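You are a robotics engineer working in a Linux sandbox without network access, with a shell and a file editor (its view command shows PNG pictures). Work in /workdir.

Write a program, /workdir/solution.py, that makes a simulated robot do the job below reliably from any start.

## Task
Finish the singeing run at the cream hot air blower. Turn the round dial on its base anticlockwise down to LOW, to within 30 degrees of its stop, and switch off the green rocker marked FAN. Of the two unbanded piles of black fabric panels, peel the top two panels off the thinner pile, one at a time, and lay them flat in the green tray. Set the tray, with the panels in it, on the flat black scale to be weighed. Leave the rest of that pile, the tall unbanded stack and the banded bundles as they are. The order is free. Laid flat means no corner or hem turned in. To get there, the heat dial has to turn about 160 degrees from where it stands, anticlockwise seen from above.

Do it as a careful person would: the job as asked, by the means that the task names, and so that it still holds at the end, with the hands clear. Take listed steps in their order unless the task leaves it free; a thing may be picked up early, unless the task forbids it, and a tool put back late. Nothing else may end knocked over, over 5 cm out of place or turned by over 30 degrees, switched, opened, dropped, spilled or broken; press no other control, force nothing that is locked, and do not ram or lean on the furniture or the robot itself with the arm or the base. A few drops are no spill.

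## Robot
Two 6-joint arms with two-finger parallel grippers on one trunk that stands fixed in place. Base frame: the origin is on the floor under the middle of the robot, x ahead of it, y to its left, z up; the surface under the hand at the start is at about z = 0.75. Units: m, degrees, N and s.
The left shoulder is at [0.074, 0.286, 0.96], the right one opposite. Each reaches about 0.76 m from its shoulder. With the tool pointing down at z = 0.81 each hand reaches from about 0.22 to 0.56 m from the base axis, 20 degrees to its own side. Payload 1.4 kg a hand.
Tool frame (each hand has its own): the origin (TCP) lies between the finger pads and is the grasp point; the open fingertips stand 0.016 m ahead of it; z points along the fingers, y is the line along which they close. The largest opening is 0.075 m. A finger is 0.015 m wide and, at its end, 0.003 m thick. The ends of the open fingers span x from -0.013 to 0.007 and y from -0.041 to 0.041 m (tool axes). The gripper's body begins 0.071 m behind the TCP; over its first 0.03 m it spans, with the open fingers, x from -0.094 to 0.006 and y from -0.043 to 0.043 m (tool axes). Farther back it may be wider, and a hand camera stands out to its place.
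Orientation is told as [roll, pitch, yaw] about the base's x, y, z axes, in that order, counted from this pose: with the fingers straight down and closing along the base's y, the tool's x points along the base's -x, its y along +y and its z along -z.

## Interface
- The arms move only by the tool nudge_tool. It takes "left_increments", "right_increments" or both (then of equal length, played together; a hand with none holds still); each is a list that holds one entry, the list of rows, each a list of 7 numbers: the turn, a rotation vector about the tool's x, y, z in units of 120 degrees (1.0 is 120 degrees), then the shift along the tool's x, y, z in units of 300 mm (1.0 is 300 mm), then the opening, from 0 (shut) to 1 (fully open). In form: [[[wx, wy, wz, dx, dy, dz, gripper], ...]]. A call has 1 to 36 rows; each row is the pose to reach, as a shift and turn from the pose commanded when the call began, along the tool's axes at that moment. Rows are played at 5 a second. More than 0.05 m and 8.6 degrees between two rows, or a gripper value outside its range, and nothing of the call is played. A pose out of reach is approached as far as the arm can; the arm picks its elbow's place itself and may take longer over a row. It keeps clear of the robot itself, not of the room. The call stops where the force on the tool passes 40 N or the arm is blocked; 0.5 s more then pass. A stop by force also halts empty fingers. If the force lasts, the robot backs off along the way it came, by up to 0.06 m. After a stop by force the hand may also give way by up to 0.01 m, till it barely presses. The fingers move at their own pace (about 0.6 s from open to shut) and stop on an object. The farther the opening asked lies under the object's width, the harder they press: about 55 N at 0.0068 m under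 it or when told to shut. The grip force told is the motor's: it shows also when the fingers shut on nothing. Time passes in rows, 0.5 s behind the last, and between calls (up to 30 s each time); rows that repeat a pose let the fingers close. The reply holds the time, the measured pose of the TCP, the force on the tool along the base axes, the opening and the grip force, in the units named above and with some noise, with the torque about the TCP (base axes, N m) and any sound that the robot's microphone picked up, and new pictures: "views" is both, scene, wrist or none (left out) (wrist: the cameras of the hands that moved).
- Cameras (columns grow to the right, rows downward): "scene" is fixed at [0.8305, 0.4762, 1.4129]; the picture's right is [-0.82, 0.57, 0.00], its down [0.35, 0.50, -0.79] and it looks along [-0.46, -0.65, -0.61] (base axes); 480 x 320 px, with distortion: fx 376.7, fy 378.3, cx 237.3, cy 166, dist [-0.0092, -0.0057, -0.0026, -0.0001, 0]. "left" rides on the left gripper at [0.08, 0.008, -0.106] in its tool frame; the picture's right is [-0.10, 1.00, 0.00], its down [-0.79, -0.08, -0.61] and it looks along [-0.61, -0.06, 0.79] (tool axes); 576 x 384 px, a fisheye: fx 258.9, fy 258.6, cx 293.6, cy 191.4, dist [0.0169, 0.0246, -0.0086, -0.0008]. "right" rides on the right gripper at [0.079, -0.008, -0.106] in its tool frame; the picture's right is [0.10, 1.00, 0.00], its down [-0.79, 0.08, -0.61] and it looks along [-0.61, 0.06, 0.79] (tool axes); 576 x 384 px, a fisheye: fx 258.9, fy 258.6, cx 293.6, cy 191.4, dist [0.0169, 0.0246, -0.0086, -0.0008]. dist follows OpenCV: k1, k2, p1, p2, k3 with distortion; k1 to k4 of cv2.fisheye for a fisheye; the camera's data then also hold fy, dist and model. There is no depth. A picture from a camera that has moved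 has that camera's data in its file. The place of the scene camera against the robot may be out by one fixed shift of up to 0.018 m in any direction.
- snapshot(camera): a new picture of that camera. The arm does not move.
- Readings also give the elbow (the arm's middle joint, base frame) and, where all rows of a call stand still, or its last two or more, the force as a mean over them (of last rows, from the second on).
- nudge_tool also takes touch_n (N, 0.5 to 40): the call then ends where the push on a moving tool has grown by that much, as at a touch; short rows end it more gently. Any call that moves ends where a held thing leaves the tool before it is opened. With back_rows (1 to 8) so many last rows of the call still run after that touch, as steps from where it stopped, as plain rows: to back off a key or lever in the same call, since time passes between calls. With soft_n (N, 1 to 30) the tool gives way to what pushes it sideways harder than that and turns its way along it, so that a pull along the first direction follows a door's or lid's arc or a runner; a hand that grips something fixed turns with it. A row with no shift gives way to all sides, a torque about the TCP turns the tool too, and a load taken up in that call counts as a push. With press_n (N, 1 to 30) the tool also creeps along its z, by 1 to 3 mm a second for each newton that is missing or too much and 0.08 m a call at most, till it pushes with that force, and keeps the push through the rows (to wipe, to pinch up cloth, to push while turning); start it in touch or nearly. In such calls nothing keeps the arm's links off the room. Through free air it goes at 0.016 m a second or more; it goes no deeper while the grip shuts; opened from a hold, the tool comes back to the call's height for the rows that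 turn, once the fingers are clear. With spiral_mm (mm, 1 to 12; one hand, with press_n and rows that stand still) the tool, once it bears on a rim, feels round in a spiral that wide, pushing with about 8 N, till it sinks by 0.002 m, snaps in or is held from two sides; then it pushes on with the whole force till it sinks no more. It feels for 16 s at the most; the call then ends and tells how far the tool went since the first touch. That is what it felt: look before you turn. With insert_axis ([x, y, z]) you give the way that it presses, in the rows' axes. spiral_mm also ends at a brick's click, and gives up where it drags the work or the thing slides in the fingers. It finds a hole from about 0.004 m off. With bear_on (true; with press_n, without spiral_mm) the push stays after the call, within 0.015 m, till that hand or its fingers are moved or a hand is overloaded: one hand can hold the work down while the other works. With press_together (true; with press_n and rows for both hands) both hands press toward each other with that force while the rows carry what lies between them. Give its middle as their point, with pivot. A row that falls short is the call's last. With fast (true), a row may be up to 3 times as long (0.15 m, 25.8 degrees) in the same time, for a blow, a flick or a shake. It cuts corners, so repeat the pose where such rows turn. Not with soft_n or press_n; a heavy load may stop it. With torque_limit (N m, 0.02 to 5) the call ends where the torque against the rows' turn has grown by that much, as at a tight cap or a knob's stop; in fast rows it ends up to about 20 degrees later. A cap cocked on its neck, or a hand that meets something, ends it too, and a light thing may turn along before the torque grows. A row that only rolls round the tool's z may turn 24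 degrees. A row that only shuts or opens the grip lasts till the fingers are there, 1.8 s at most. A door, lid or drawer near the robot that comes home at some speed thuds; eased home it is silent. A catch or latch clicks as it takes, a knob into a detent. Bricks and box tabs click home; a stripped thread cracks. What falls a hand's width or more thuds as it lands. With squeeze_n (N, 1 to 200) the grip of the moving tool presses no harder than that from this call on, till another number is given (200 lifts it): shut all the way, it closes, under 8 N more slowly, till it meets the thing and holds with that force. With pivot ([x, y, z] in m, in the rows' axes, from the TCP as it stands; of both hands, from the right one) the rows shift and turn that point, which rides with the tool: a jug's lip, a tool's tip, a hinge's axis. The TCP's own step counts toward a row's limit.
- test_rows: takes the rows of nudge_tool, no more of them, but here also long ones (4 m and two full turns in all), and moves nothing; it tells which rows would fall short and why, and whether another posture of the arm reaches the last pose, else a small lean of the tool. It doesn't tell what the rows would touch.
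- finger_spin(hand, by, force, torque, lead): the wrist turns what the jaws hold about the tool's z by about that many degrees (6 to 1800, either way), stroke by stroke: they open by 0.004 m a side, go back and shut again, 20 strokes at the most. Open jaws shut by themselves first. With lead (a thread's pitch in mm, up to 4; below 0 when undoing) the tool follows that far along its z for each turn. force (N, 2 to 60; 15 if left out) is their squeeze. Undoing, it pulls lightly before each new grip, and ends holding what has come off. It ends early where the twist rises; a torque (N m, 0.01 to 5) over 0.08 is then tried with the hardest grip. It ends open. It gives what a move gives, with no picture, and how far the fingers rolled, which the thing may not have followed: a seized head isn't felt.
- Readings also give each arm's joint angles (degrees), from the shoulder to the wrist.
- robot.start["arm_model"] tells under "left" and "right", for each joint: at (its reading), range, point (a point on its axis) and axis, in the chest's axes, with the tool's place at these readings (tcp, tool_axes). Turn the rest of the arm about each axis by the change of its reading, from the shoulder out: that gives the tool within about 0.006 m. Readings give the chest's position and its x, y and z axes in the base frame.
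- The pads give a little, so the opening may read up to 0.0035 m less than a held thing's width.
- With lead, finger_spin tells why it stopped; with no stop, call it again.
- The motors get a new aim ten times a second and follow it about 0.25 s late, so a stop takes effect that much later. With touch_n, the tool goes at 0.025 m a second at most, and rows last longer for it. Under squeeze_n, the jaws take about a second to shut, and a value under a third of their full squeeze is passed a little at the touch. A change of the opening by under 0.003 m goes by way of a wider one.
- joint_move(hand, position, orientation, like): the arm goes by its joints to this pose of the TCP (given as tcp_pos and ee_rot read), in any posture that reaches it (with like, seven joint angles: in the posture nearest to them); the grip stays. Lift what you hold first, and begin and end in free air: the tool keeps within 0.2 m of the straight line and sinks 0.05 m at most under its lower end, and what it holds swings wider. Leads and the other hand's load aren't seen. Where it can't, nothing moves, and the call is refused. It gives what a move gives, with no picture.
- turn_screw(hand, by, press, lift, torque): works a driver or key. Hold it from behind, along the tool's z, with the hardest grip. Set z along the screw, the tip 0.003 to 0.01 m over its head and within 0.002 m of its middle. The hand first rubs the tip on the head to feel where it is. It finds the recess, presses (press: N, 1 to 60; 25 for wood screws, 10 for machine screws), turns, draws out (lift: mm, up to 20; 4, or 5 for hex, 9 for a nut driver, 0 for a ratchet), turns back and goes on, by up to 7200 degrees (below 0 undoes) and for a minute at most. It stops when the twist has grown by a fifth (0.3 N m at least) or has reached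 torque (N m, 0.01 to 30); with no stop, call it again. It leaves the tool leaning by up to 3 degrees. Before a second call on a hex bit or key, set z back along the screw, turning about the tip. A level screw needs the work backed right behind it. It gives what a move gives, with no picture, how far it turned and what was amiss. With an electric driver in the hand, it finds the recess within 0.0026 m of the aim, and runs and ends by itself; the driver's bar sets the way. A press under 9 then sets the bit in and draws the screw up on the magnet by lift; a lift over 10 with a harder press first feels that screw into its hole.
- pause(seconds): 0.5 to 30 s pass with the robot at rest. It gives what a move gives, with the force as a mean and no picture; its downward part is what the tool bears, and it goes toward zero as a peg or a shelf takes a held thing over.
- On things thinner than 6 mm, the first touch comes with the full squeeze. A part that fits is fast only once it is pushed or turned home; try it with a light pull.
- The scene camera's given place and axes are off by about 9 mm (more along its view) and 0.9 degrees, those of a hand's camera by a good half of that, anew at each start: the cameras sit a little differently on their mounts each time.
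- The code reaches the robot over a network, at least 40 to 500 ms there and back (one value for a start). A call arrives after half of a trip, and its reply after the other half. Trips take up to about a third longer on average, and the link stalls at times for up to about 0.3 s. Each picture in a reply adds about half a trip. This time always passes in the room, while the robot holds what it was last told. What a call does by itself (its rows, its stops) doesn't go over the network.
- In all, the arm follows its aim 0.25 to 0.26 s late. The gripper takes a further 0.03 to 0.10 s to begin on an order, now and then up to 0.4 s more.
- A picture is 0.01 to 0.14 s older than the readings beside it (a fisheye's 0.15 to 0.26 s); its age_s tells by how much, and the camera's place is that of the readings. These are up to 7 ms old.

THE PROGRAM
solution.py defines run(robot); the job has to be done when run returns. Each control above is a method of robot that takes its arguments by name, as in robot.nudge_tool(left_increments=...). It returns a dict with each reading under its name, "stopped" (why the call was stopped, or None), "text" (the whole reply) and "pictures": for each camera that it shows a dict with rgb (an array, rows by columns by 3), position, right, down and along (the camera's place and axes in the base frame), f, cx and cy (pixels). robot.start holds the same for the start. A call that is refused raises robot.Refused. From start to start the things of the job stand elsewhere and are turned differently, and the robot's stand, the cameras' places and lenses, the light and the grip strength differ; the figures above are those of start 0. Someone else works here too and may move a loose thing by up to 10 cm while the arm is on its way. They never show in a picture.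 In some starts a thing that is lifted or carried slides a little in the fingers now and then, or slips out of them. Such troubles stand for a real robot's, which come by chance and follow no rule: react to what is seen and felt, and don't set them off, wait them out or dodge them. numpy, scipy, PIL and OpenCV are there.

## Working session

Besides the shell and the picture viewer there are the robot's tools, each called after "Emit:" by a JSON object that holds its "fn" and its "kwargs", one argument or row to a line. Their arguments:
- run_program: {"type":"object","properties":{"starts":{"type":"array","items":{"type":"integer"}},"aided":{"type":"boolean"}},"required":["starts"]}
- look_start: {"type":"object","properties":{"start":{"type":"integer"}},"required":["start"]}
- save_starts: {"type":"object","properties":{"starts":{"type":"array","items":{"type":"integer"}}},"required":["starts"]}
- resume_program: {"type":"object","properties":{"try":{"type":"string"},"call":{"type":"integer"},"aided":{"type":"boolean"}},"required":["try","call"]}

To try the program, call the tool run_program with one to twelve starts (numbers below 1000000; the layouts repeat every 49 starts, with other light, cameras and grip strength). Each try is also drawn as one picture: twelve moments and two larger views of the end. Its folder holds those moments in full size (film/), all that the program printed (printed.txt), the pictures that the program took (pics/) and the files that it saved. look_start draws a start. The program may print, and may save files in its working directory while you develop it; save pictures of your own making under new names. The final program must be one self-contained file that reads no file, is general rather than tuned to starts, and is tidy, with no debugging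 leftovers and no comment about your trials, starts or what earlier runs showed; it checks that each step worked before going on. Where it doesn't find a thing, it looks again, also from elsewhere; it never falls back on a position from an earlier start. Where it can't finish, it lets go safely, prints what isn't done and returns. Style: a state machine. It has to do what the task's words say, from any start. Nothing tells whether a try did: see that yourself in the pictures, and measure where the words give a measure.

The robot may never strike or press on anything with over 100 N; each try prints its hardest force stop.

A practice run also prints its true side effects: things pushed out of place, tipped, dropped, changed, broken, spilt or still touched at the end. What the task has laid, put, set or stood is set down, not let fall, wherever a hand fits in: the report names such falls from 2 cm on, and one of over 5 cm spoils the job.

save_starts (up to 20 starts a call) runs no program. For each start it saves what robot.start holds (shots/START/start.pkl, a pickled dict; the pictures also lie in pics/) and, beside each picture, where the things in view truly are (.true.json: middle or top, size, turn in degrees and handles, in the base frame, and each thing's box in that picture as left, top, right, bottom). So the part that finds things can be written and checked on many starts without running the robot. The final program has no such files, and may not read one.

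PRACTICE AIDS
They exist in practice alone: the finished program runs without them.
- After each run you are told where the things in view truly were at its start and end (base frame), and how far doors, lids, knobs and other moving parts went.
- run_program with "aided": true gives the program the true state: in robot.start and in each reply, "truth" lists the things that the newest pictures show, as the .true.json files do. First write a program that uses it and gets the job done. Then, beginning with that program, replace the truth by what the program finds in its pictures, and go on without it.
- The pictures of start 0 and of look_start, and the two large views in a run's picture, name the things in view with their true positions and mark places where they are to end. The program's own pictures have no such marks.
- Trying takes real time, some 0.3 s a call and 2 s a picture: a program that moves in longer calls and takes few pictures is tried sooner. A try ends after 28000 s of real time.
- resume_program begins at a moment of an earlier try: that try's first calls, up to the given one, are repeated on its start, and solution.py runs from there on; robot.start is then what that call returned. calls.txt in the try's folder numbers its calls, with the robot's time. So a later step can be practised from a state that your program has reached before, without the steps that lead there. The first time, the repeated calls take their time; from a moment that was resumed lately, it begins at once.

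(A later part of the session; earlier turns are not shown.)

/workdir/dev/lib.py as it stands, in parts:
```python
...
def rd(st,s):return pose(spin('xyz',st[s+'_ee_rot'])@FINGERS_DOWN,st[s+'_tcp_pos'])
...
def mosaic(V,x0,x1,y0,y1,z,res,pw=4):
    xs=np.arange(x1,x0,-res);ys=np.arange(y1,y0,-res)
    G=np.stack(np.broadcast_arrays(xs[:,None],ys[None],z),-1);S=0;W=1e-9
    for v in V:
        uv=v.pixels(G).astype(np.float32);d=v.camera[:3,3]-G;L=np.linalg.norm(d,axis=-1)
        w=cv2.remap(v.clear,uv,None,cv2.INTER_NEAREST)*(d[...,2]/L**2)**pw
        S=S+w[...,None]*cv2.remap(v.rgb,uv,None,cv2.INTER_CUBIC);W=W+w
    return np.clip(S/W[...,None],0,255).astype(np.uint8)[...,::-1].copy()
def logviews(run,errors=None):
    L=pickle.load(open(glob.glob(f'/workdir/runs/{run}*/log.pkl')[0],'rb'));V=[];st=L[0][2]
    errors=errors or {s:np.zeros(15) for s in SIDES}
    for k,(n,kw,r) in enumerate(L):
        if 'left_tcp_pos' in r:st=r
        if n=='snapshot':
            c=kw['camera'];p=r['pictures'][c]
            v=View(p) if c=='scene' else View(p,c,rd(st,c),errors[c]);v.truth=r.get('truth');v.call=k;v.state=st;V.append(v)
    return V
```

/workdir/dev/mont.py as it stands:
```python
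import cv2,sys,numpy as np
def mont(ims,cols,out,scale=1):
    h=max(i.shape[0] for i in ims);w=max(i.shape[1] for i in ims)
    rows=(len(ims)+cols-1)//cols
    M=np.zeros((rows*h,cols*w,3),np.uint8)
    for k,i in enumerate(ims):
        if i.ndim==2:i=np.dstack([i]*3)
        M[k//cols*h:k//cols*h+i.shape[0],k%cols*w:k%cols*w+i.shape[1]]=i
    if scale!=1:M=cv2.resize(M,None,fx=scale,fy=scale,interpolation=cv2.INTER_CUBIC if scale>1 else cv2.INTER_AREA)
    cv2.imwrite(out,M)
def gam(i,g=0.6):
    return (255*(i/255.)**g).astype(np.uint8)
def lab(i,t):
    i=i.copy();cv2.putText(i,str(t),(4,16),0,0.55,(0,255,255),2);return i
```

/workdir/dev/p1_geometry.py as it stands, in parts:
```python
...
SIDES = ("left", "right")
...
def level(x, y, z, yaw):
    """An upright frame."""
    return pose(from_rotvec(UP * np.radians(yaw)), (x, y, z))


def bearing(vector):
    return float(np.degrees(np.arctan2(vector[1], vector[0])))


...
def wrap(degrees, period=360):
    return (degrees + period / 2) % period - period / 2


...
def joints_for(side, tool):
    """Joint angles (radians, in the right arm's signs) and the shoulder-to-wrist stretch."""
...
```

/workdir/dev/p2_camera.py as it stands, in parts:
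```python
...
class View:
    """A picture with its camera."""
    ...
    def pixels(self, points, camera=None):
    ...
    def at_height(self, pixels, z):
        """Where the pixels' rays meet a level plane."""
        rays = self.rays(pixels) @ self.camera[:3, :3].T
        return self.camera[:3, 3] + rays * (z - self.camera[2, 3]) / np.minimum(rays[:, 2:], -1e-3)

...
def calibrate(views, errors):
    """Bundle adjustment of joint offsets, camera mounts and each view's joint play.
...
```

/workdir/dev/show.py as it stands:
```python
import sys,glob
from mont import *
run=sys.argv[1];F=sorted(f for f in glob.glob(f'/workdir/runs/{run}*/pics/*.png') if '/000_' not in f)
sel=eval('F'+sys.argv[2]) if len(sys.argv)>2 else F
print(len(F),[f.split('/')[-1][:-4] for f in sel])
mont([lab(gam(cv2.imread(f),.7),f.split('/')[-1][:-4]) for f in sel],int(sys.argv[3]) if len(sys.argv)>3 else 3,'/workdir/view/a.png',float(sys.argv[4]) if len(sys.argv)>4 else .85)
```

Emit:
{"fn": "run_program", "kwargs": {
  "starts": [15,30,25,40,6,18,28,31],
  "aided": true
}}

```text
start 15: the program ran to its end; ended at 36 s after 53 calls; force stops 0; side effects: none; picture: runs/011_start15/film.png
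truly, at the start (base frame, m): heat dial middle [0.303, -0.571, 0.797], turned to 60.0 degrees (shut -110.0, open 110.0); black quarter panel middle [0.531, -0.386, 0.767], its own corners [[0.512, -0.293, 0.767], [0.445, -0.343, 0.767], [0.551, -0.479, 0.767], [0.583, -0.419, 0.767]], 100% lying open; done tray top [0.316, -0.279, 0.754], turned -26.0 degrees; black quarter panel middle [0.533, -0.39, 0.765], its own corners [[0.505, -0.298, 0.765], [0.443, -0.355, 0.765], [0.562, -0.48, 0.765], [0.588, -0.417, 0.765]], 100% lying open; green tray middle [0.316, -0.279, 0.785], turned -26.0 degrees; kitchen scale pan top [0.486, -0.133, 0.768], turned -135.0 degrees; fan switch middle [0.386, -0.621, 0.788], turned to 12.0 degrees (shut -12.0, open 12.0); kitchen scale tare button middle [0.374, -0.098, 0.769], slid to -0.0 (shut 0.0, open 0.002); black collar panel middle [0.469, -0.515, 0.814], its own corners [[0.45, -0.416, 0.813], [0.376, -0.474, 0.813], [0.466, -0.593, 0.814], [0.54, -0.533, 0.814]], 100% lying open; black collar panel middle [0.469, -0.514, 0.81], its own corners [[0.443, -0.417, 0.81], [0.374, -0.481, 0.81], [0.471, -0.593, 0.81], [0.542, -0.528, 0.81]], 100% lying open; black collar panel middle [0.468, -0.514, 0.799], its own corners [[0.448, -0.415, 0.799], [0.375, -0.474, 0.799], [0.466, -0.592, 0.799], [0.54, -0.532, 0.799]], 100% lying open; black collar panel middle [0.47, -0.515, 0.812], its own corners [[0.444, -0.418, 0.812], [0.375, -0.482, 0.812], [0.474, -0.593, 0.812], [0.543, -0.528, 0.812]], 100% lying open; black collar panel middle [0.47, -0.515, 0.808], its own corners [[0.451, -0.416, 0.808], [0.377, -0.475, 0.808], [0.468, -0.593, 0.808], [0.542, -0.533, 0.808]], 100% lying open; black collar panel middle [0.469, -0.516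, 0.805], its own corners [[0.446, -0.418, 0.804], [0.375, -0.479, 0.804], [0.47, -0.594, 0.805], [0.542, -0.532, 0.805]], 100% lying open; black collar panel middle [0.469, -0.514, 0.797], its own corners [[0.444, -0.417, 0.797], [0.375, -0.48, 0.797], [0.472, -0.592, 0.797], [0.542, -0.528, 0.797]], 100% lying open; black collar panel middle [0.47, -0.515, 0.803], its own corners [[0.446, -0.418, 0.803], [0.376, -0.48, 0.803], [0.472, -0.593, 0.803], [0.543, -0.53, 0.803]], 100% lying open
truly, at the end (base frame, m): heat dial middle [0.303, -0.571, 0.797], turned to 60.0 degrees (shut -110.0, open 110.0); black quarter panel middle [0.531, -0.386, 0.767], its own corners [[0.512, -0.293, 0.767], [0.445, -0.343, 0.767], [0.551, -0.479, 0.767], [0.583, -0.419, 0.767]], 100% lying open; done tray top [0.316, -0.279, 0.754], turned -26.0 degrees; black quarter panel middle [0.533, -0.39, 0.765], its own corners [[0.505, -0.298, 0.765], [0.443, -0.355, 0.765], [0.562, -0.48, 0.765], [0.588, -0.417, 0.765]], 100% lying open; green tray middle [0.316, -0.279, 0.785], turned -26.0 degrees; kitchen scale pan top [0.486, -0.133, 0.768], turned -135.0 degrees; fan switch middle [0.386, -0.621, 0.788], turned to 12.0 degrees (shut -12.0, open 12.0); rubber band middle [-0.067, -0.862, 0.751]; bag of panels middle [0.099, -0.914, 0.801]; bag of panels middle [-0.007, -0.984, 0.803]; bag of panels middle [-0.193, -0.838, 0.785]; bag of panels middle [-0.136, -0.958, 0.801]; hot air blower middle [0.293, -0.673, 0.91], turned -135.0 degrees; bag of panels middle [-0.269, -0.955, 0.787]; bag of panels middle [0.245, -0.991, 0.788]; bag of panels middle [0.158, -1.086, 0.79]
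truly, parts that move: heat dial turns from -110 (shut) to 110 (open) degrees: 60 at the start, 60 to 60 on the way, 60 at the end; fan switch turns from -12 (shut) to 12 (open) degrees: 12 at the start, 12 to 12 on the way, 12 at the end; kitchen scale tare button slides from 0 (shut) to 2 (open) mm: -0 at the start, -0 to -0 on the way, -0 at the end; blower head turns from -12 (shut) to 20 (open) degrees: 0.1 at the start, 0.1 to 0.1 on the way, 0.1 at the end
None
None
None
None
None
None
None
None
None

start 30: the program ran to its end; ended at 62 s after 53 calls; force stops 0; side effects: none; picture: runs/011_start30/film.png
truly, at the start (base frame, m): heat dial middle [0.607, 0.267, 0.797], turned to 60.0 degrees (shut -110.0, open 110.0); black quarter panel middle [0.422, 0.495, 0.767], its own corners [[0.328, 0.477, 0.767], [0.378, 0.409, 0.767], [0.515, 0.516, 0.767], [0.455, 0.548, 0.767]], 100% lying open; done tray top [0.378, 0.194, 0.754], turned -24.0 degrees; black quarter panel middle [0.425, 0.498, 0.765], its own corners [[0.333, 0.47, 0.765], [0.39, 0.407, 0.765], [0.515, 0.527, 0.765], [0.452, 0.553, 0.765]], 100% lying open; green tray middle [0.378, 0.194, 0.785], turned -24.0 degrees; kitchen scale pan top [0.168, 0.451, 0.768], turned -45.0 degrees; fan switch middle [0.657, 0.351, 0.788], turned to 12.0 degrees (shut -12.0, open 12.0); kitchen scale middle [0.156, 0.438, 0.759], turned -45.0 degrees; black quarter panel middle [0.424, 0.495, 0.758], its own corners [[0.331, 0.471, 0.758], [0.385, 0.407, 0.758], [0.515, 0.52, 0.758], [0.454, 0.55, 0.758]], 100% lying open; black quarter panel middle [0.425, 0.495, 0.751], its own corners [[0.331, 0.473, 0.751], [0.384, 0.407, 0.751], [0.517, 0.518, 0.751], [0.456, 0.548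, 0.751]], 100% lying open; black quarter panel middle [0.425, 0.5, 0.753], its own corners [[0.332, 0.474, 0.753], [0.387, 0.411, 0.753], [0.515, 0.527, 0.753], [0.453, 0.555, 0.753]], 100% lying open; banded black bundle middle [0.32, 0.599, 0.788], turned -45.0 degrees; black collar panel middle [0.55, 0.433, 0.814], its own corners [[0.451, 0.414, 0.813], [0.51, 0.341, 0.813], [0.628, 0.431, 0.814], [0.569, 0.505, 0.814]], 100% lying open; black collar panel middle [0.551, 0.435, 0.812], its own corners [[0.454, 0.409, 0.812], [0.518, 0.34, 0.812], [0.629, 0.438, 0.812], [0.564, 0.508, 0.812]], 100% lying open; black collar panel middle [0.55, 0.434, 0.81], its own corners [[0.453, 0.408, 0.81], [0.516, 0.339, 0.81], [0.628, 0.436, 0.81], [0.564, 0.506, 0.81]], 100% lying open; black collar panel middle [0.55, 0.435, 0.808], its own corners [[0.452, 0.415, 0.808], [0.51, 0.342, 0.808], [0.628, 0.432, 0.808], [0.569, 0.506, 0.808]], 100% lying open
truly, at the end (base frame, m): heat dial middle [0.607, 0.267, 0.797], turned to 60.0 degrees (shut -110.0, open 110.0); black quarter panel middle [0.422, 0.495, 0.767], its own corners [[0.328, 0.477, 0.767], [0.378, 0.409, 0.767], [0.515, 0.516, 0.767], [0.455, 0.548, 0.767]], 100% lying open; done tray top [0.378, 0.194, 0.754], turned -24.0 degrees; black quarter panel middle [0.425, 0.498, 0.765], its own corners [[0.333, 0.47, 0.765], [0.39, 0.407, 0.765], [0.515, 0.527, 0.765], [0.452, 0.553, 0.765]], 100% lying open; green tray middle [0.378, 0.194, 0.785], turned -24.0 degrees; kitchen scale pan top [0.168, 0.451, 0.768], turned -45.0 degrees; fan switch middle [0.657, 0.351, 0.788], turned to 12.0 degrees (shut -12.0, open 12.0); banded black panel middle [0.235, 0.684, 0.821], its own corners [[0.146, 0.649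, 0.821], [0.21, 0.595, 0.824], [0.322, 0.719, 0.821], [0.257, 0.74, 0.821]], 100% lying open; banded black panel middle [0.237, 0.682, 0.819], its own corners [[0.147, 0.649, 0.819], [0.207, 0.59, 0.819], [0.325, 0.717, 0.819], [0.261, 0.739, 0.819]], 100% lying open; banded black panel middle [0.237, 0.682, 0.817], its own corners [[0.147, 0.648, 0.817], [0.208, 0.59, 0.817], [0.325, 0.717, 0.817], [0.26, 0.739, 0.817]], 100% lying open; banded black panel middle [0.237, 0.681, 0.816], its own corners [[0.148, 0.648, 0.815], [0.208, 0.59, 0.815], [0.326, 0.716, 0.815], [0.261, 0.739, 0.815]], 100% lying open; banded black panel middle [0.237, 0.682, 0.814], its own corners [[0.147, 0.649, 0.813], [0.207, 0.59, 0.813], [0.325, 0.716, 0.814], [0.261, 0.739, 0.814]], 100% lying open; banded black panel middle [0.237, 0.682, 0.812], its own corners [[0.147, 0.648, 0.812], [0.208, 0.59, 0.812], [0.325, 0.718, 0.812], [0.26, 0.74, 0.812]], 100% lying open; banded black panel middle [0.237, 0.682, 0.81], its own corners [[0.147, 0.648, 0.81], [0.208, 0.59, 0.81], [0.325, 0.717, 0.81], [0.26, 0.739, 0.81]], 100% lying open; banded black panel middle [0.237, 0.682, 0.808], its own corners [[0.147, 0.649, 0.808], [0.207, 0.59, 0.808], [0.325, 0.716, 0.808], [0.261, 0.739, 0.808]], 100% lying open; banded black panel middle [0.237, 0.682, 0.807], its own corners [[0.147, 0.65, 0.806], [0.207, 0.591, 0.806], [0.325, 0.716, 0.806], [0.261, 0.739, 0.806]], 100% lying open
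truly, parts that move: heat dial turns from -110 (shut) to 110 (open) degrees: 60 at the start, 60 to 60 on the way, 60 at the end; fan switch turns from -12 (shut) to 12 (open) degrees: 12 at the start, 12 to 12 on the way, 12 at the end; blower head turns from -12 (shut) to 20 (open) degrees: 0.1 at the start, 0.1 to 0.1 on the way, 0.1 at the end; heater switch turns from -12 (shut) to 12 (open) degrees: -12 at the start, -12 to -12 on the way, -12 at the end
None
None
None
None
None
None
None
None
None

start 25: the program ran to its end; ended at 58 s after 53 calls; force stops 0; side effects: none; picture: runs/011_start25/film.png
truly, at the start (base frame, m): heat dial middle [0.568, -0.24, 0.797], turned to 60.0 degrees (shut -110.0, open 110.0); black quarter panel middle [0.599, 0.052, 0.767], its own corners [[0.519, 0.105, 0.767], [0.507, 0.022, 0.767], [0.678, 0.001, 0.767], [0.659, 0.066, 0.767]], 100% lying open; done tray top [0.35, -0.167, 0.754], turned -110.0 degrees; black quarter panel middle [0.602, 0.051, 0.765], its own corners [[0.518, 0.096, 0.765], [0.514, 0.012, 0.765], [0.687, 0.008, 0.765], [0.661, 0.071, 0.765]], 100% lying open; green tray middle [0.35, -0.167, 0.785], turned -110.0 degrees; kitchen scale pan top [0.388, 0.2, 0.768], turned -90.0 degrees; fan switch middle [0.662, -0.216, 0.788], turned to 12.0 degrees (shut -12.0, open 12.0); kitchen scale tare button middle [0.284, 0.145, 0.769], slid to -0.0 (shut 0.0, open 0.002); kitchen scale middle [0.37, 0.2, 0.759], turned -90.0 degrees; bag of panels middle [0.406, -0.779, 0.785]; banded black bundle middle [0.6, 0.197, 0.788], turned -90.0 degrees; black quarter panel middle [0.6, 0.05, 0.762], its own corners [[0.517, 0.098, 0.762], [0.51, 0.014, 0.762], [0.683, 0.004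, 0.762], [0.659, 0.068, 0.762]], 100% lying open; black quarter panel middle [0.6, 0.05, 0.758], its own corners [[0.518, 0.099, 0.758], [0.51, 0.015, 0.758], [0.683, 0.003, 0.758], [0.66, 0.068, 0.758]], 100% lying open; black quarter panel middle [0.602, 0.05, 0.76], its own corners [[0.521, 0.101, 0.76], [0.511, 0.018, 0.76], [0.683, 0.001, 0.76], [0.662, 0.065, 0.76]], 100% lying open; black quarter panel middle [0.602, 0.051, 0.756], its own corners [[0.521, 0.101, 0.756], [0.511, 0.018, 0.756], [0.684, 0.002, 0.756], [0.662, 0.067, 0.756]], 100% lying open; black quarter panel middle [0.602, 0.05, 0.755], its own corners [[0.52, 0.099, 0.754], [0.512, 0.016, 0.755], [0.684, 0.003, 0.754], [0.662, 0.067, 0.755]], 100% lying open
truly, at the end (base frame, m): heat dial middle [0.568, -0.24, 0.797], turned to 60.0 degrees (shut -110.0, open 110.0); black quarter panel middle [0.599, 0.052, 0.767], its own corners [[0.519, 0.105, 0.767], [0.507, 0.022, 0.767], [0.678, 0.001, 0.767], [0.659, 0.066, 0.767]], 100% lying open; done tray top [0.35, -0.167, 0.754], turned -110.0 degrees; black quarter panel middle [0.602, 0.051, 0.765], its own corners [[0.518, 0.096, 0.765], [0.514, 0.012, 0.765], [0.687, 0.008, 0.765], [0.661, 0.071, 0.765]], 100% lying open; green tray middle [0.35, -0.167, 0.785], turned -110.0 degrees; kitchen scale pan top [0.388, 0.2, 0.768], turned -90.0 degrees; fan switch middle [0.662, -0.216, 0.788], turned to 12.0 degrees (shut -12.0, open 12.0); plastic template middle [0.365, 0.658, 0.751], turned -90.0 degrees
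truly, parts that move: heat dial turns from -110 (shut) to 110 (open) degrees: 60 at the start, 60 to 60 on the way, 60 at the end; fan switch turns from -12 (shut) to 12 (open) degrees: 12 at the start, 12 to 12 on the way, 12 at the end; kitchen scale tare button slides from 0 (shut) to 2 (open) mm: -0 at the start, -0 to -0 on the way, -0 at the end; blower head turns from -12 (shut) to 20 (open) degrees: 0.1 at the start, 0.1 to 0.1 on the way, 0.1 at the end
None
None
None
None
None
None
None
None
None

start 40: the program ran to its end; ended at 57 s after 53 calls; force stops 0; side effects: none; picture: runs/011_start40/film.png
truly, at the start (base frame, m): heat dial middle [0.568, -0.29, 0.797], turned to 60.0 degrees (shut -110.0, open 110.0); black quarter panel middle [0.599, 0.002, 0.767], its own corners [[0.519, 0.055, 0.767], [0.507, -0.028, 0.767], [0.678, -0.049, 0.767], [0.659, 0.016, 0.767]], 100% lying open; done tray top [0.353, -0.152, 0.754], turned -114.0 degrees; black quarter panel middle [0.602, 0.001, 0.765], its own corners [[0.518, 0.046, 0.765], [0.514, -0.038, 0.765], [0.687, -0.042, 0.765], [0.661, 0.021, 0.765]], 100% lying open; green tray middle [0.353, -0.152, 0.785], turned -114.0 degrees; kitchen scale pan top [0.388, 0.15, 0.768], turned -90.0 degrees; fan switch middle [0.662, -0.266, 0.788], turned to 12.0 degrees (shut -12.0, open 12.0); kitchen scale tare button middle [0.284, 0.095, 0.769], slid to -0.0 (shut 0.0, open 0.002); kitchen scale middle [0.37, 0.15, 0.759], turned -90.0 degrees; banded black bundle middle [0.6, 0.147, 0.788], turned -90.0 degrees; black quarter panel middle [0.6, 0.0, 0.762], its own corners [[0.517, 0.048, 0.762], [0.51, -0.036, 0.762], [0.683, -0.046, 0.762], [0.659, 0.018, 0.762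]], 100% lying open; black quarter panel middle [0.6, 0.0, 0.758], its own corners [[0.518, 0.049, 0.758], [0.51, -0.035, 0.758], [0.683, -0.047, 0.758], [0.66, 0.018, 0.758]], 100% lying open; black quarter panel middle [0.602, 0.0, 0.76], its own corners [[0.521, 0.051, 0.76], [0.511, -0.032, 0.76], [0.683, -0.049, 0.76], [0.662, 0.015, 0.76]], 100% lying open; black quarter panel middle [0.602, 0.001, 0.756], its own corners [[0.521, 0.051, 0.756], [0.511, -0.032, 0.756], [0.684, -0.048, 0.756], [0.662, 0.017, 0.756]], 100% lying open; black quarter panel middle [0.6, 0.0, 0.751], its own corners [[0.519, 0.05, 0.751], [0.509, -0.033, 0.751], [0.682, -0.049, 0.751], [0.66, 0.015, 0.751]], 100% lying open; black quarter panel middle [0.603, 0.003, 0.753], its own corners [[0.52, 0.05, 0.753], [0.514, -0.034, 0.753], [0.687, -0.042, 0.753], [0.663, 0.021, 0.753]], 100% lying open
truly, at the end (base frame, m): heat dial middle [0.568, -0.29, 0.797], turned to 60.0 degrees (shut -110.0, open 110.0); black quarter panel middle [0.599, 0.002, 0.767], its own corners [[0.519, 0.055, 0.767], [0.507, -0.028, 0.767], [0.678, -0.049, 0.767], [0.659, 0.016, 0.767]], 100% lying open; done tray top [0.353, -0.152, 0.754], turned -114.0 degrees; black quarter panel middle [0.602, 0.001, 0.765], its own corners [[0.518, 0.046, 0.765], [0.514, -0.038, 0.765], [0.687, -0.042, 0.765], [0.661, 0.021, 0.765]], 100% lying open; green tray middle [0.353, -0.152, 0.785], turned -114.0 degrees; kitchen scale pan top [0.388, 0.15, 0.768], turned -90.0 degrees; fan switch middle [0.662, -0.266, 0.788], turned to 12.0 degrees (shut -12.0, open 12.0); plastic template middle [0.365, 0.608, 0.751], turned -90.0 degrees
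truly, parts that move: heat dial turns from -110 (shut) to 110 (open) degrees: 60 at the start, 60 to 60 on the way, 60 at the end; fan switch turns from -12 (shut) to 12 (open) degrees: 12 at the start, 12 to 12 on the way, 12 at the end; kitchen scale tare button slides from 0 (shut) to 2 (open) mm: -0 at the start, -0 to -0 on the way, -0 at the end; blower head turns from -12 (shut) to 20 (open) degrees: 0.1 at the start, 0.1 to 0.1 on the way, 0.1 at the end
None
None
None
None
None
None
None
None
None

start 6: the program ran to its end; ended at 65 s after 53 calls; force stops 0; side effects: none; picture: runs/011_start6/film.png
truly, at the start (base frame, m): heat dial middle [0.568, -0.14, 0.797], turned to 60.0 degrees (shut -110.0, open 110.0); black quarter panel middle [0.599, 0.152, 0.767], its own corners [[0.519, 0.205, 0.767], [0.507, 0.122, 0.767], [0.678, 0.101, 0.767], [0.659, 0.166, 0.767]], 100% lying open; done tray top [0.318, -0.033, 0.754], turned -92.0 degrees; black quarter panel middle [0.602, 0.151, 0.765], its own corners [[0.518, 0.196, 0.765], [0.514, 0.112, 0.765], [0.687, 0.108, 0.765], [0.661, 0.171, 0.765]], 100% lying open; green tray middle [0.318, -0.033, 0.785], turned -92.0 degrees; kitchen scale pan top [0.388, 0.3, 0.768], turned -90.0 degrees; fan switch middle [0.663, -0.116, 0.788], turned to 12.0 degrees (shut -12.0, open 12.0); kitchen scale tare button middle [0.284, 0.245, 0.769], slid to -0.0 (shut 0.0, open 0.002); kitchen scale middle [0.37, 0.3, 0.759], turned -90.0 degrees; black quarter panel middle [0.6, 0.15, 0.762], its own corners [[0.517, 0.198, 0.762], [0.51, 0.114, 0.762], [0.683, 0.104, 0.762], [0.659, 0.168, 0.762]], 100% lying open; black quarter panel middle [0.6, 0.15, 0.758], its own corners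 [[0.518, 0.199, 0.758], [0.51, 0.115, 0.758], [0.683, 0.104, 0.758], [0.66, 0.168, 0.758]], 100% lying open; banded black bundle middle [0.599, 0.297, 0.788], turned -90.0 degrees; black quarter panel middle [0.602, 0.151, 0.756], its own corners [[0.521, 0.201, 0.756], [0.511, 0.118, 0.756], [0.684, 0.102, 0.756], [0.662, 0.167, 0.756]], 100% lying open; black quarter panel middle [0.6, 0.15, 0.751], its own corners [[0.519, 0.2, 0.751], [0.509, 0.117, 0.751], [0.682, 0.101, 0.751], [0.66, 0.165, 0.751]], 100% lying open; black quarter panel middle [0.603, 0.153, 0.753], its own corners [[0.52, 0.2, 0.753], [0.514, 0.116, 0.753], [0.687, 0.108, 0.753], [0.663, 0.172, 0.753]], 100% lying open; white rubber band middle [0.555, 0.423, 0.786]
truly, at the end (base frame, m): heat dial middle [0.568, -0.14, 0.797], turned to 60.0 degrees (shut -110.0, open 110.0); black quarter panel middle [0.599, 0.152, 0.767], its own corners [[0.519, 0.205, 0.767], [0.507, 0.122, 0.767], [0.678, 0.101, 0.767], [0.659, 0.166, 0.767]], 100% lying open; done tray top [0.318, -0.033, 0.754], turned -92.0 degrees; black quarter panel middle [0.602, 0.151, 0.765], its own corners [[0.518, 0.196, 0.765], [0.514, 0.112, 0.765], [0.687, 0.108, 0.765], [0.661, 0.171, 0.765]], 100% lying open; green tray middle [0.318, -0.033, 0.785], turned -92.0 degrees; kitchen scale pan top [0.388, 0.3, 0.768], turned -90.0 degrees; fan switch middle [0.663, -0.116, 0.788], turned to 12.0 degrees (shut -12.0, open 12.0)
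truly, parts that move: heat dial turns from -110 (shut) to 110 (open) degrees: 60 at the start, 60 to 60 on the way, 60 at the end; fan switch turns from -12 (shut) to 12 (open) degrees: 12 at the start, 12 to 12 on the way, 12 at the end; kitchen scale tare button slides from 0 (shut) to 2 (open) mm: -0 at the start, -0 to -0 on the way, -0 at the end; blower head turns from -12 (shut) to 20 (open) degrees: 0.1 at the start, 0.1 to 0.1 on the way, 0.1 at the end
None
None
None
None
None
None
None
None
None

start 18: the program ran to its end; ended at 65 s after 53 calls; force stops 0; side effects: none; picture: runs/011_start18/film.png
truly, at the start (base frame, m): heat dial middle [0.568, -0.24, 0.797], turned to 60.0 degrees (shut -110.0, open 110.0); black quarter panel middle [0.599, 0.052, 0.767], its own corners [[0.519, 0.105, 0.767], [0.507, 0.022, 0.767], [0.678, 0.001, 0.767], [0.659, 0.066, 0.767]], 100% lying open; done tray top [0.357, -0.162, 0.754], turned 111.0 degrees; black quarter panel middle [0.602, 0.051, 0.765], its own corners [[0.518, 0.096, 0.765], [0.514, 0.012, 0.765], [0.687, 0.008, 0.765], [0.661, 0.071, 0.765]], 100% lying open; green tray middle [0.357, -0.162, 0.785], turned 111.0 degrees; kitchen scale pan top [0.388, 0.2, 0.768], turned -90.0 degrees; fan switch middle [0.662, -0.216, 0.788], turned to 12.0 degrees (shut -12.0, open 12.0); kitchen scale tare button middle [0.284, 0.145, 0.769], slid to -0.0 (shut 0.0, open 0.002); kitchen scale middle [0.37, 0.2, 0.759], turned -90.0 degrees; bag of panels middle [0.406, -0.779, 0.785]; banded black bundle middle [0.6, 0.197, 0.788], turned -90.0 degrees; black quarter panel middle [0.6, 0.05, 0.762], its own corners [[0.517, 0.098, 0.762], [0.51, 0.014, 0.762], [0.683,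 0.004, 0.762], [0.659, 0.068, 0.762]], 100% lying open; black quarter panel middle [0.601, 0.05, 0.764], its own corners [[0.519, 0.098, 0.763], [0.511, 0.015, 0.763], [0.684, 0.003, 0.764], [0.661, 0.067, 0.764]], 100% lying open; black quarter panel middle [0.6, 0.05, 0.758], its own corners [[0.518, 0.099, 0.758], [0.51, 0.015, 0.758], [0.683, 0.003, 0.758], [0.66, 0.068, 0.758]], 100% lying open; black quarter panel middle [0.6, 0.05, 0.751], its own corners [[0.519, 0.1, 0.751], [0.509, 0.017, 0.751], [0.682, 0.001, 0.751], [0.66, 0.065, 0.751]], 100% lying open; empty plastic bag middle [0.215, -0.7, 0.636], its own corners [[0.193, -0.638, 0.563], [0.194, -0.764, 0.563], [0.239, -0.766, 0.563], [0.244, -0.633, 0.564]], 24% lying open
truly, at the end (base frame, m): heat dial middle [0.568, -0.24, 0.797], turned to 60.0 degrees (shut -110.0, open 110.0); black quarter panel middle [0.599, 0.052, 0.767], its own corners [[0.519, 0.105, 0.767], [0.507, 0.022, 0.767], [0.678, 0.001, 0.767], [0.659, 0.066, 0.767]], 100% lying open; done tray top [0.357, -0.162, 0.754], turned 111.0 degrees; black quarter panel middle [0.602, 0.051, 0.765], its own corners [[0.518, 0.096, 0.765], [0.514, 0.012, 0.765], [0.687, 0.008, 0.765], [0.661, 0.071, 0.765]], 100% lying open; green tray middle [0.357, -0.162, 0.785], turned 111.0 degrees; kitchen scale pan top [0.388, 0.2, 0.768], turned -90.0 degrees; fan switch middle [0.662, -0.216, 0.788], turned to 12.0 degrees (shut -12.0, open 12.0); plastic template middle [0.365, 0.658, 0.751], turned -90.0 degrees
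truly, parts that move: heat dial turns from -110 (shut) to 110 (open) degrees: 60 at the start, 60 to 60 on the way, 60 at the end; fan switch turns from -12 (shut) to 12 (open) degrees: 12 at the start, 12 to 12 on the way, 12 at the end; kitchen scale tare button slides from 0 (shut) to 2 (open) mm: -0 at the start, -0 to -0 on the way, -0 at the end; blower head turns from -12 (shut) to 20 (open) degrees: 0.1 at the start, 0.1 to 0.1 on the way, 0.1 at the end
None
None
None
None
None
None
None
None
None

start 28: the program ran to its end; ended at 62 s after 53 calls; force stops 0; side effects: none; picture: runs/011_start28/film.png
truly, at the start (base frame, m): heat dial middle [0.618, -0.24, 0.797], turned to 60.0 degrees (shut -110.0, open 110.0); black quarter panel middle [0.649, 0.052, 0.767], its own corners [[0.569, 0.105, 0.767], [0.557, 0.022, 0.767], [0.728, 0.001, 0.767], [0.709, 0.066, 0.767]], 100% lying open; done tray top [0.414, -0.147, 0.754], turned -88.0 degrees; black quarter panel middle [0.652, 0.051, 0.765], its own corners [[0.568, 0.096, 0.765], [0.564, 0.012, 0.765], [0.737, 0.008, 0.765], [0.711, 0.071, 0.765]], 100% lying open; green tray middle [0.414, -0.147, 0.785], turned -88.0 degrees; kitchen scale pan top [0.438, 0.2, 0.768], turned -90.0 degrees; fan switch middle [0.712, -0.216, 0.788], turned to 12.0 degrees (shut -12.0, open 12.0); kitchen scale tare button middle [0.334, 0.145, 0.769], slid to -0.0 (shut 0.0, open 0.002); kitchen scale middle [0.42, 0.2, 0.759], turned -90.0 degrees; hot air blower middle [0.683, -0.318, 0.91], turned -90.0 degrees
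truly, at the end (base frame, m): heat dial middle [0.618, -0.24, 0.797], turned to 60.0 degrees (shut -110.0, open 110.0); black quarter panel middle [0.649, 0.052, 0.767], its own corners [[0.569, 0.105, 0.767], [0.557, 0.022, 0.767], [0.728, 0.001, 0.767], [0.709, 0.066, 0.767]], 100% lying open; done tray top [0.414, -0.147, 0.754], turned -88.0 degrees; black quarter panel middle [0.652, 0.051, 0.765], its own corners [[0.568, 0.096, 0.765], [0.564, 0.012, 0.765], [0.737, 0.008, 0.765], [0.711, 0.071, 0.765]], 100% lying open; green tray middle [0.414, -0.147, 0.785], turned -88.0 degrees; kitchen scale pan top [0.438, 0.2, 0.768], turned -90.0 degrees; fan switch middle [0.712, -0.216, 0.788], turned to 12.0 degrees (shut -12.0, open 12.0); plastic template middle [0.415, 0.658, 0.751], turned -90.0 degrees
truly, parts that move: heat dial turns from -110 (shut) to 110 (open) degrees: 60 at the start, 60 to 60 on the way, 60 at the end; fan switch turns from -12 (shut) to 12 (open) degrees: 12 at the start, 12 to 12 on the way, 12 at the end; kitchen scale tare button slides from 0 (shut) to 2 (open) mm: -0 at the start, -0 to -0 on the way, -0 at the end
None
None
None
None
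None
None
None
None
None

start 31: the program ran to its end; ended at 54 s after 53 calls; force stops 0; side effects: none; picture: runs/011_start31/film.png
truly, at the start (base frame, m): heat dial middle [0.568, -0.19, 0.797], turned to 60.0 degrees (shut -110.0, open 110.0); black quarter panel middle [0.599, 0.102, 0.767], its own corners [[0.519, 0.155, 0.767], [0.507, 0.072, 0.767], [0.678, 0.051, 0.767], [0.659, 0.116, 0.767]], 100% lying open; done tray top [0.366, 0.014, 0.754], turned -96.0 degrees; black quarter panel middle [0.602, 0.101, 0.765], its own corners [[0.518, 0.146, 0.765], [0.514, 0.062, 0.765], [0.687, 0.058, 0.765], [0.661, 0.121, 0.765]], 100% lying open; green tray middle [0.366, 0.014, 0.785], turned -96.0 degrees; kitchen scale pan top [0.388, 0.25, 0.768], turned -90.0 degrees; fan switch middle [0.662, -0.166, 0.788], turned to 12.0 degrees (shut -12.0, open 12.0); kitchen scale tare button middle [0.284, 0.195, 0.769], slid to -0.0 (shut 0.0, open 0.002); kitchen scale middle [0.37, 0.25, 0.759], turned -90.0 degrees; bag of panels middle [0.406, -0.729, 0.785]; rubber band middle [0.512, -0.657, 0.751]; black quarter panel middle [0.6, 0.1, 0.762], its own corners [[0.517, 0.148, 0.762], [0.51, 0.064, 0.762], [0.683, 0.054, 0.762], [0.659, 0.118, 0.762]], 100% lying open; black quarter panel middle [0.601, 0.1, 0.764], its own corners [[0.519, 0.148, 0.763], [0.511, 0.065, 0.763], [0.684, 0.053, 0.764], [0.661, 0.117, 0.764]], 100% lying open; black quarter panel middle [0.6, 0.1, 0.758], its own corners [[0.518, 0.149, 0.758], [0.51, 0.065, 0.758], [0.683, 0.053, 0.758], [0.66, 0.118, 0.758]], 100% lying open; black quarter panel middle [0.602, 0.1, 0.76], its own corners [[0.521, 0.151, 0.76], [0.511, 0.068, 0.76], [0.683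, 0.051, 0.76], [0.662, 0.115, 0.76]], 100% lying open; black quarter panel middle [0.602, 0.101, 0.756], its own corners [[0.521, 0.151, 0.756], [0.511, 0.068, 0.756], [0.684, 0.052, 0.756], [0.662, 0.117, 0.756]], 100% lying open
truly, at the end (base frame, m): heat dial middle [0.568, -0.19, 0.797], turned to 60.0 degrees (shut -110.0, open 110.0); black quarter panel middle [0.599, 0.102, 0.767], its own corners [[0.519, 0.155, 0.767], [0.507, 0.072, 0.767], [0.678, 0.051, 0.767], [0.659, 0.116, 0.767]], 100% lying open; done tray top [0.366, 0.014, 0.754], turned -96.0 degrees; black quarter panel middle [0.602, 0.101, 0.765], its own corners [[0.518, 0.146, 0.765], [0.514, 0.062, 0.765], [0.687, 0.058, 0.765], [0.661, 0.121, 0.765]], 100% lying open; green tray middle [0.366, 0.014, 0.785], turned -96.0 degrees; kitchen scale pan top [0.388, 0.25, 0.768], turned -90.0 degrees; fan switch middle [0.662, -0.166, 0.788], turned to 12.0 degrees (shut -12.0, open 12.0); plastic template middle [0.365, 0.708, 0.751], turned -90.0 degrees
truly, parts that move: heat dial turns from -110 (shut) to 110 (open) degrees: 60 at the start, 60 to 60 on the way, 60 at the end; fan switch turns from -12 (shut) to 12 (open) degrees: 12 at the start, 12 to 12 on the way, 12 at the end; kitchen scale tare button slides from 0 (shut) to 2 (open) mm: -0 at the start, -0 to -0 on the way, -0 at the end; blower head turns from -12 (shut) to 20 (open) degrees: 0.1 at the start, 0.1 to 0.1 on the way, 0.1 at the end
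None
None
None
None
None
None
None
None
None
```

```bash
cd /workdir/dev; cat >> lib.py <<'E'
SW=['006_start4','010_start1','010_start10','010_start13']+[f'011_start{s}' for s in (15,30,25,40,6,18,28,31)]
def swept(run):
    f=f'/workdir/dev/cache/{run}.pkl';V=logviews(run)[:18]
    if not os.path.exists(f):
        E={s:np.zeros(15) for s in SIDES};n,X=calibrate(V,E);pickle.dump(([v.camera for v in V],E,n,X),open(f,'wb'))
    C,E,n,X=pickle.load(open(f,'rb'))
    for v,c in zip(V,C):v.camera=c
    return V,E,n,X
LAY=pickle.load(open('/workdir/dev/layouts.pkl','rb'))
def true(run):
    L=LAY[(int(run.split('start')[1]) if isinstance(run,str) else run)%49];B=level(*L['dial'],.75,L['yaw'])
    return dict(blower=B,tray=level(*L['tray'],.75,L['tyaw']),scale=B@level(-.198,.44,0,0),pile=B@level(-.055,.3035,0,-8.2))
def diff(F,T,period=360):return np.r_[((F[:3,3]-T[:3,3])*1000),wrap(bearing(F[:3,0])-bearing(T[:3,0]),period)].round(1)
E
sed -i "s#glob.glob(f'/workdir/runs/{run}\*/log.pkl')\[0\]#f'/workdir/runs/{run}/log.pkl'#" lib.py; sed -i 's#{run}\*/pics#{run}/pics#' show.py
mkdir -p cache; cat > t6.py <<'E'
from lib import *
ims=[]
for run in SW:
    V,E,n,X=swept(run);z=X[:,2];z=z[abs(z-.75)<.008];print(run,n,len(X),len(z),np.median(z).round(4))
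    if run[-2:] in('15','30'):ims.append(gam(mosaic(V,0,.85,-.8,.8,.775,.0016),.6))
mont(ims,1,'/workdir/view/a.png')
E
python3 t6.py
```

```text
006_start4 {'left': 1103, 'right': 1079} 439 232 0.7509
010_start1 {'left': 1285, 'right': 1553} 522 275 0.7525
010_start10 {'left': 966, 'right': 901} 345 202 0.7506
010_start13 {'left': 927, 'right': 1009} 363 196 0.7502
011_start15 {'left': 2742, 'right': 1945} 86 26 0.7542
011_start30 {'left': 844, 'right': 1229} 316 150 0.7467
011_start25 {'left': 903, 'right': 1055} 404 194 0.7504
011_start40 {'left': 724, 'right': 1126} 368 173 0.7505
011_start6 {'left': 1040, 'right': 1337} 488 254 0.7498
011_start18 {'left': 922, 'right': 1088} 415 167 0.7499
011_start28 {'left': 786, 'right': 1210} 395 183 0.7502
011_start31 {'left': 985, 'right': 1164} 468 260 0.7494
```

View /workdir/view/a.png

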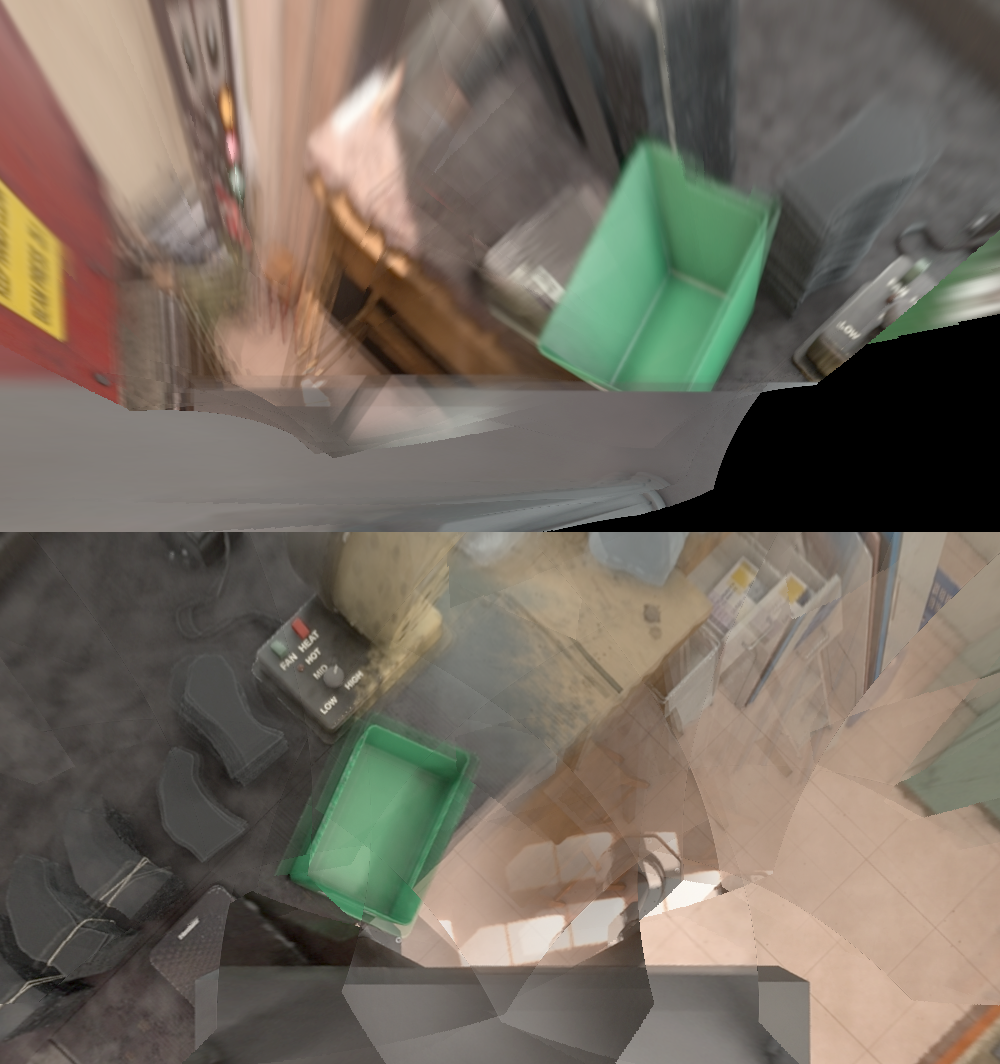

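```bash
cd /workdir/dev; python3 - <<'E'
from lib import *
L=pickle.load(open('/workdir/runs/011_start15/log.pkl','rb'))
for n,kw,r in L[:16]:
    if n in('start','nudge_tool'):print(n,r['left_tcp_pos'],r['left_joint angles'],r['right_tcp_pos'],r.get('stopped'),r['chest position'] if 'chest position' in r else '')
print(L[1][2]['text'][:900]);print(L[1][2].keys())
print(np.degrees(joints_for('left',rd(L[0][2],'left'))[0]))
E
python3 show.py 011_start30 "[-3:-2]" 1 1; cp ../view/a.png ../view/b.png; python3 - <<'E'
import sys;sys.path.insert(0,'/workdir/dev')
from mont import *
mont([cv2.imread('/workdir/view/b.png'),gam(cv2.imread('/workdir/shots/15/pics/000_scene.png'),.7)],2,'/workdir/view/a.png',1.5)
E
```

```text
start [0.2416, 0.3137, 0.8743] [0.6, -51.7, 0.0, 163.8, 28.7, 91.1, -16.2] [0.2406, -0.312, 0.8732] None [-0.0, 0.0, 0.96]
nudge_tool [0.2417, 0.3136, 0.8744] [0.6, -51.8, 0.0, 163.8, 28.7, 91.1, -16.2] [0.2407, -0.312, 0.8734] None [-0.0, 0.0, 0.96]
nudge_tool [0.2417, 0.3136, 0.8744] [0.6, -51.8, 0.0, 163.8, 28.7, 91.1, -16.2] [0.2407, -0.312, 0.8734] None [-0.0, 0.0, 0.96]
nudge_tool [0.2417, 0.3136, 0.8744] [0.6, -51.8, 0.0, 163.8, 28.7, 91.1, -16.2] [0.2407, -0.3122, 0.8731] None [-0.0, 0.0, 0.96]
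nudge_tool [0.2417, 0.3136, 0.8744] [0.6, -51.8, 0.0, 163.8, 28.7, 91.1, -16.2] [0.2446, -0.3092, 0.8748] None [-0.0, 0.0, 0.96]
nudge_tool [0.2417, 0.327, 0.8775] [-2.6, -49.3, 0.0, 162.0, 30.1, 89.9, -25.8] [0.2442, -0.3044, 0.8756] None [-0.0, 0.0, 0.96]
time_s: 0.8
left_tcp_pos: [0.2417, 0.3136, 0.8744]
left_ee_rot: [13.8, -37.1, -21.1]
left_force: [-0.4, -0.7, 0.5]
left_ft_torque: [0.03, 0.01, 0.0]
left_finger_gap: 0.0749
left_grasp_force: 0.0
left_joint angles: [0.6, -51.8, 0.0, 163.8, 28.7, 91.1, -16.2]
left_elbow: [-0.1314, 0.3046, 1.1239]
left hand out of reach, approached as far as the arm can: row 1 (row 1: the arm would meet the robot's body; short by 0.03 m and 0.0 degrees)
right_tcp_pos: [0.2407, -0.312, 0.8734]
right_ee_rot: [-12.7, -37.3, 20.7]
right_force: [-0.1, -0.8, 0.6]
right_ft_torque: [0.05, 0.01, 0.0]
right_finger_gap: 0.075
right_grasp_force: 0.1
right_joint angles: [0.0, -51.9, 0.0, 164.0, 28.8, 89.8, -16.3]
right_elbow: [-0.1258, -0.2982, 1.1239]
left joints allow a turn about the tool's z of: [70.0, 0.0]
chest position: [-0.0, 0.0, 0.96]
chest axes: [[1.0, 0.0, 0.0], [0.0, 1.0, 0.0], [0.0, 0.0, 1.0]]
dict_keys(['stopped', 'text', 'time_s', 'left_tcp_pos', 'left_ee_rot', 'left_force', 'left_ft_torque', 'left_finger_gap', 'left_grasp_force', 'left_joint angles', 'left_elbow', 'left hand out of reach, approached as far as the arm can', 'right_tcp_pos', 'right_ee_rot', 'right_force', 'right_ft_torque', 'right_finger_gap', 'right_grasp_force', 'right_joint angles', 'right_elbow', "left joints allow a turn about the tool's z of", 'chest position', 'chest axes', 'truth', 'pictures'])
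[ -0.524 -51.688 163.811  28.654  88.938  16.204]
21 ['059_scene']
```

View /workdir/view/a.png

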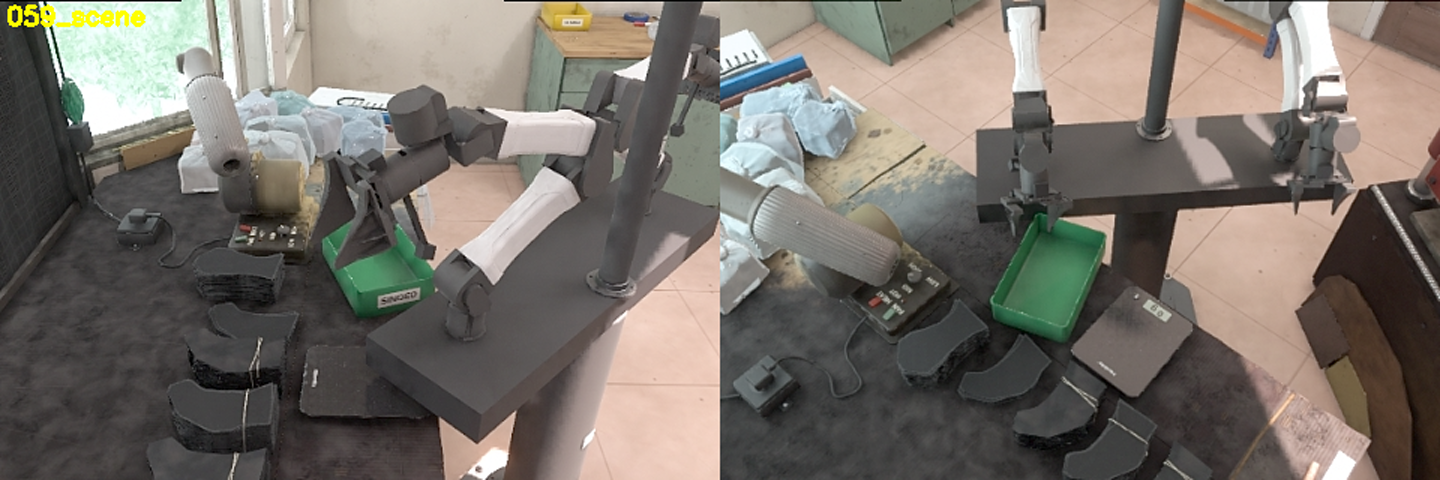

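```bash
cd /workdir/dev; cat > t8.py <<'E'
from lib import *
d=pickle.load(open('/workdir/shots/15/start.pkl','rb'));a=View(d['pictures']['scene'])
b=[v for v in logviews('011_start30') if v.side is None][0]
for z in (.88,.89,.9):print(z,a.at_height([(172,138),(171.5,86),(422,120)],z)[:,:2].ravel(),b.at_height(np.array([(368,332),(484,413)])/1.5,z)[:,:2].ravel())
ims=[]
V,E,n,X=swept('011_start30')
def box(v,x0,x1,y,z0,z1):
    im=gam(v.rgb[...,::-1],.7).copy();im=cv2.resize(im,None,fx=1.4,fy=1.4)
    C=np.array(list(itertools.product((x0,x1),(-y,y),(z0,z1))))
    for p,q in itertools.combinations(C,2):
        if (p!=q).sum()==1:cv2.polylines(im,[np.int32(v.pixels(np.linspace(p,q,30))*1.4)],False,(0,0,255))
    return im
mont([box(v,-.12,.12,.38,.853,.893) for v in (a,b,V[4],V[12])],2,'/workdir/view/a.png')
E
python3 t8.py
```

```text
0.88 [ 0.188 -0.441 -0.057 -0.443  0.184  0.399] [ 0.145  0.423 -0.095  0.428]
0.89 [ 0.197 -0.44  -0.046 -0.442  0.193  0.392] [ 0.136  0.431 -0.101  0.437]
0.9 [ 0.205 -0.438 -0.035 -0.44   0.201  0.386] [ 0.127  0.44  -0.106  0.445]
```

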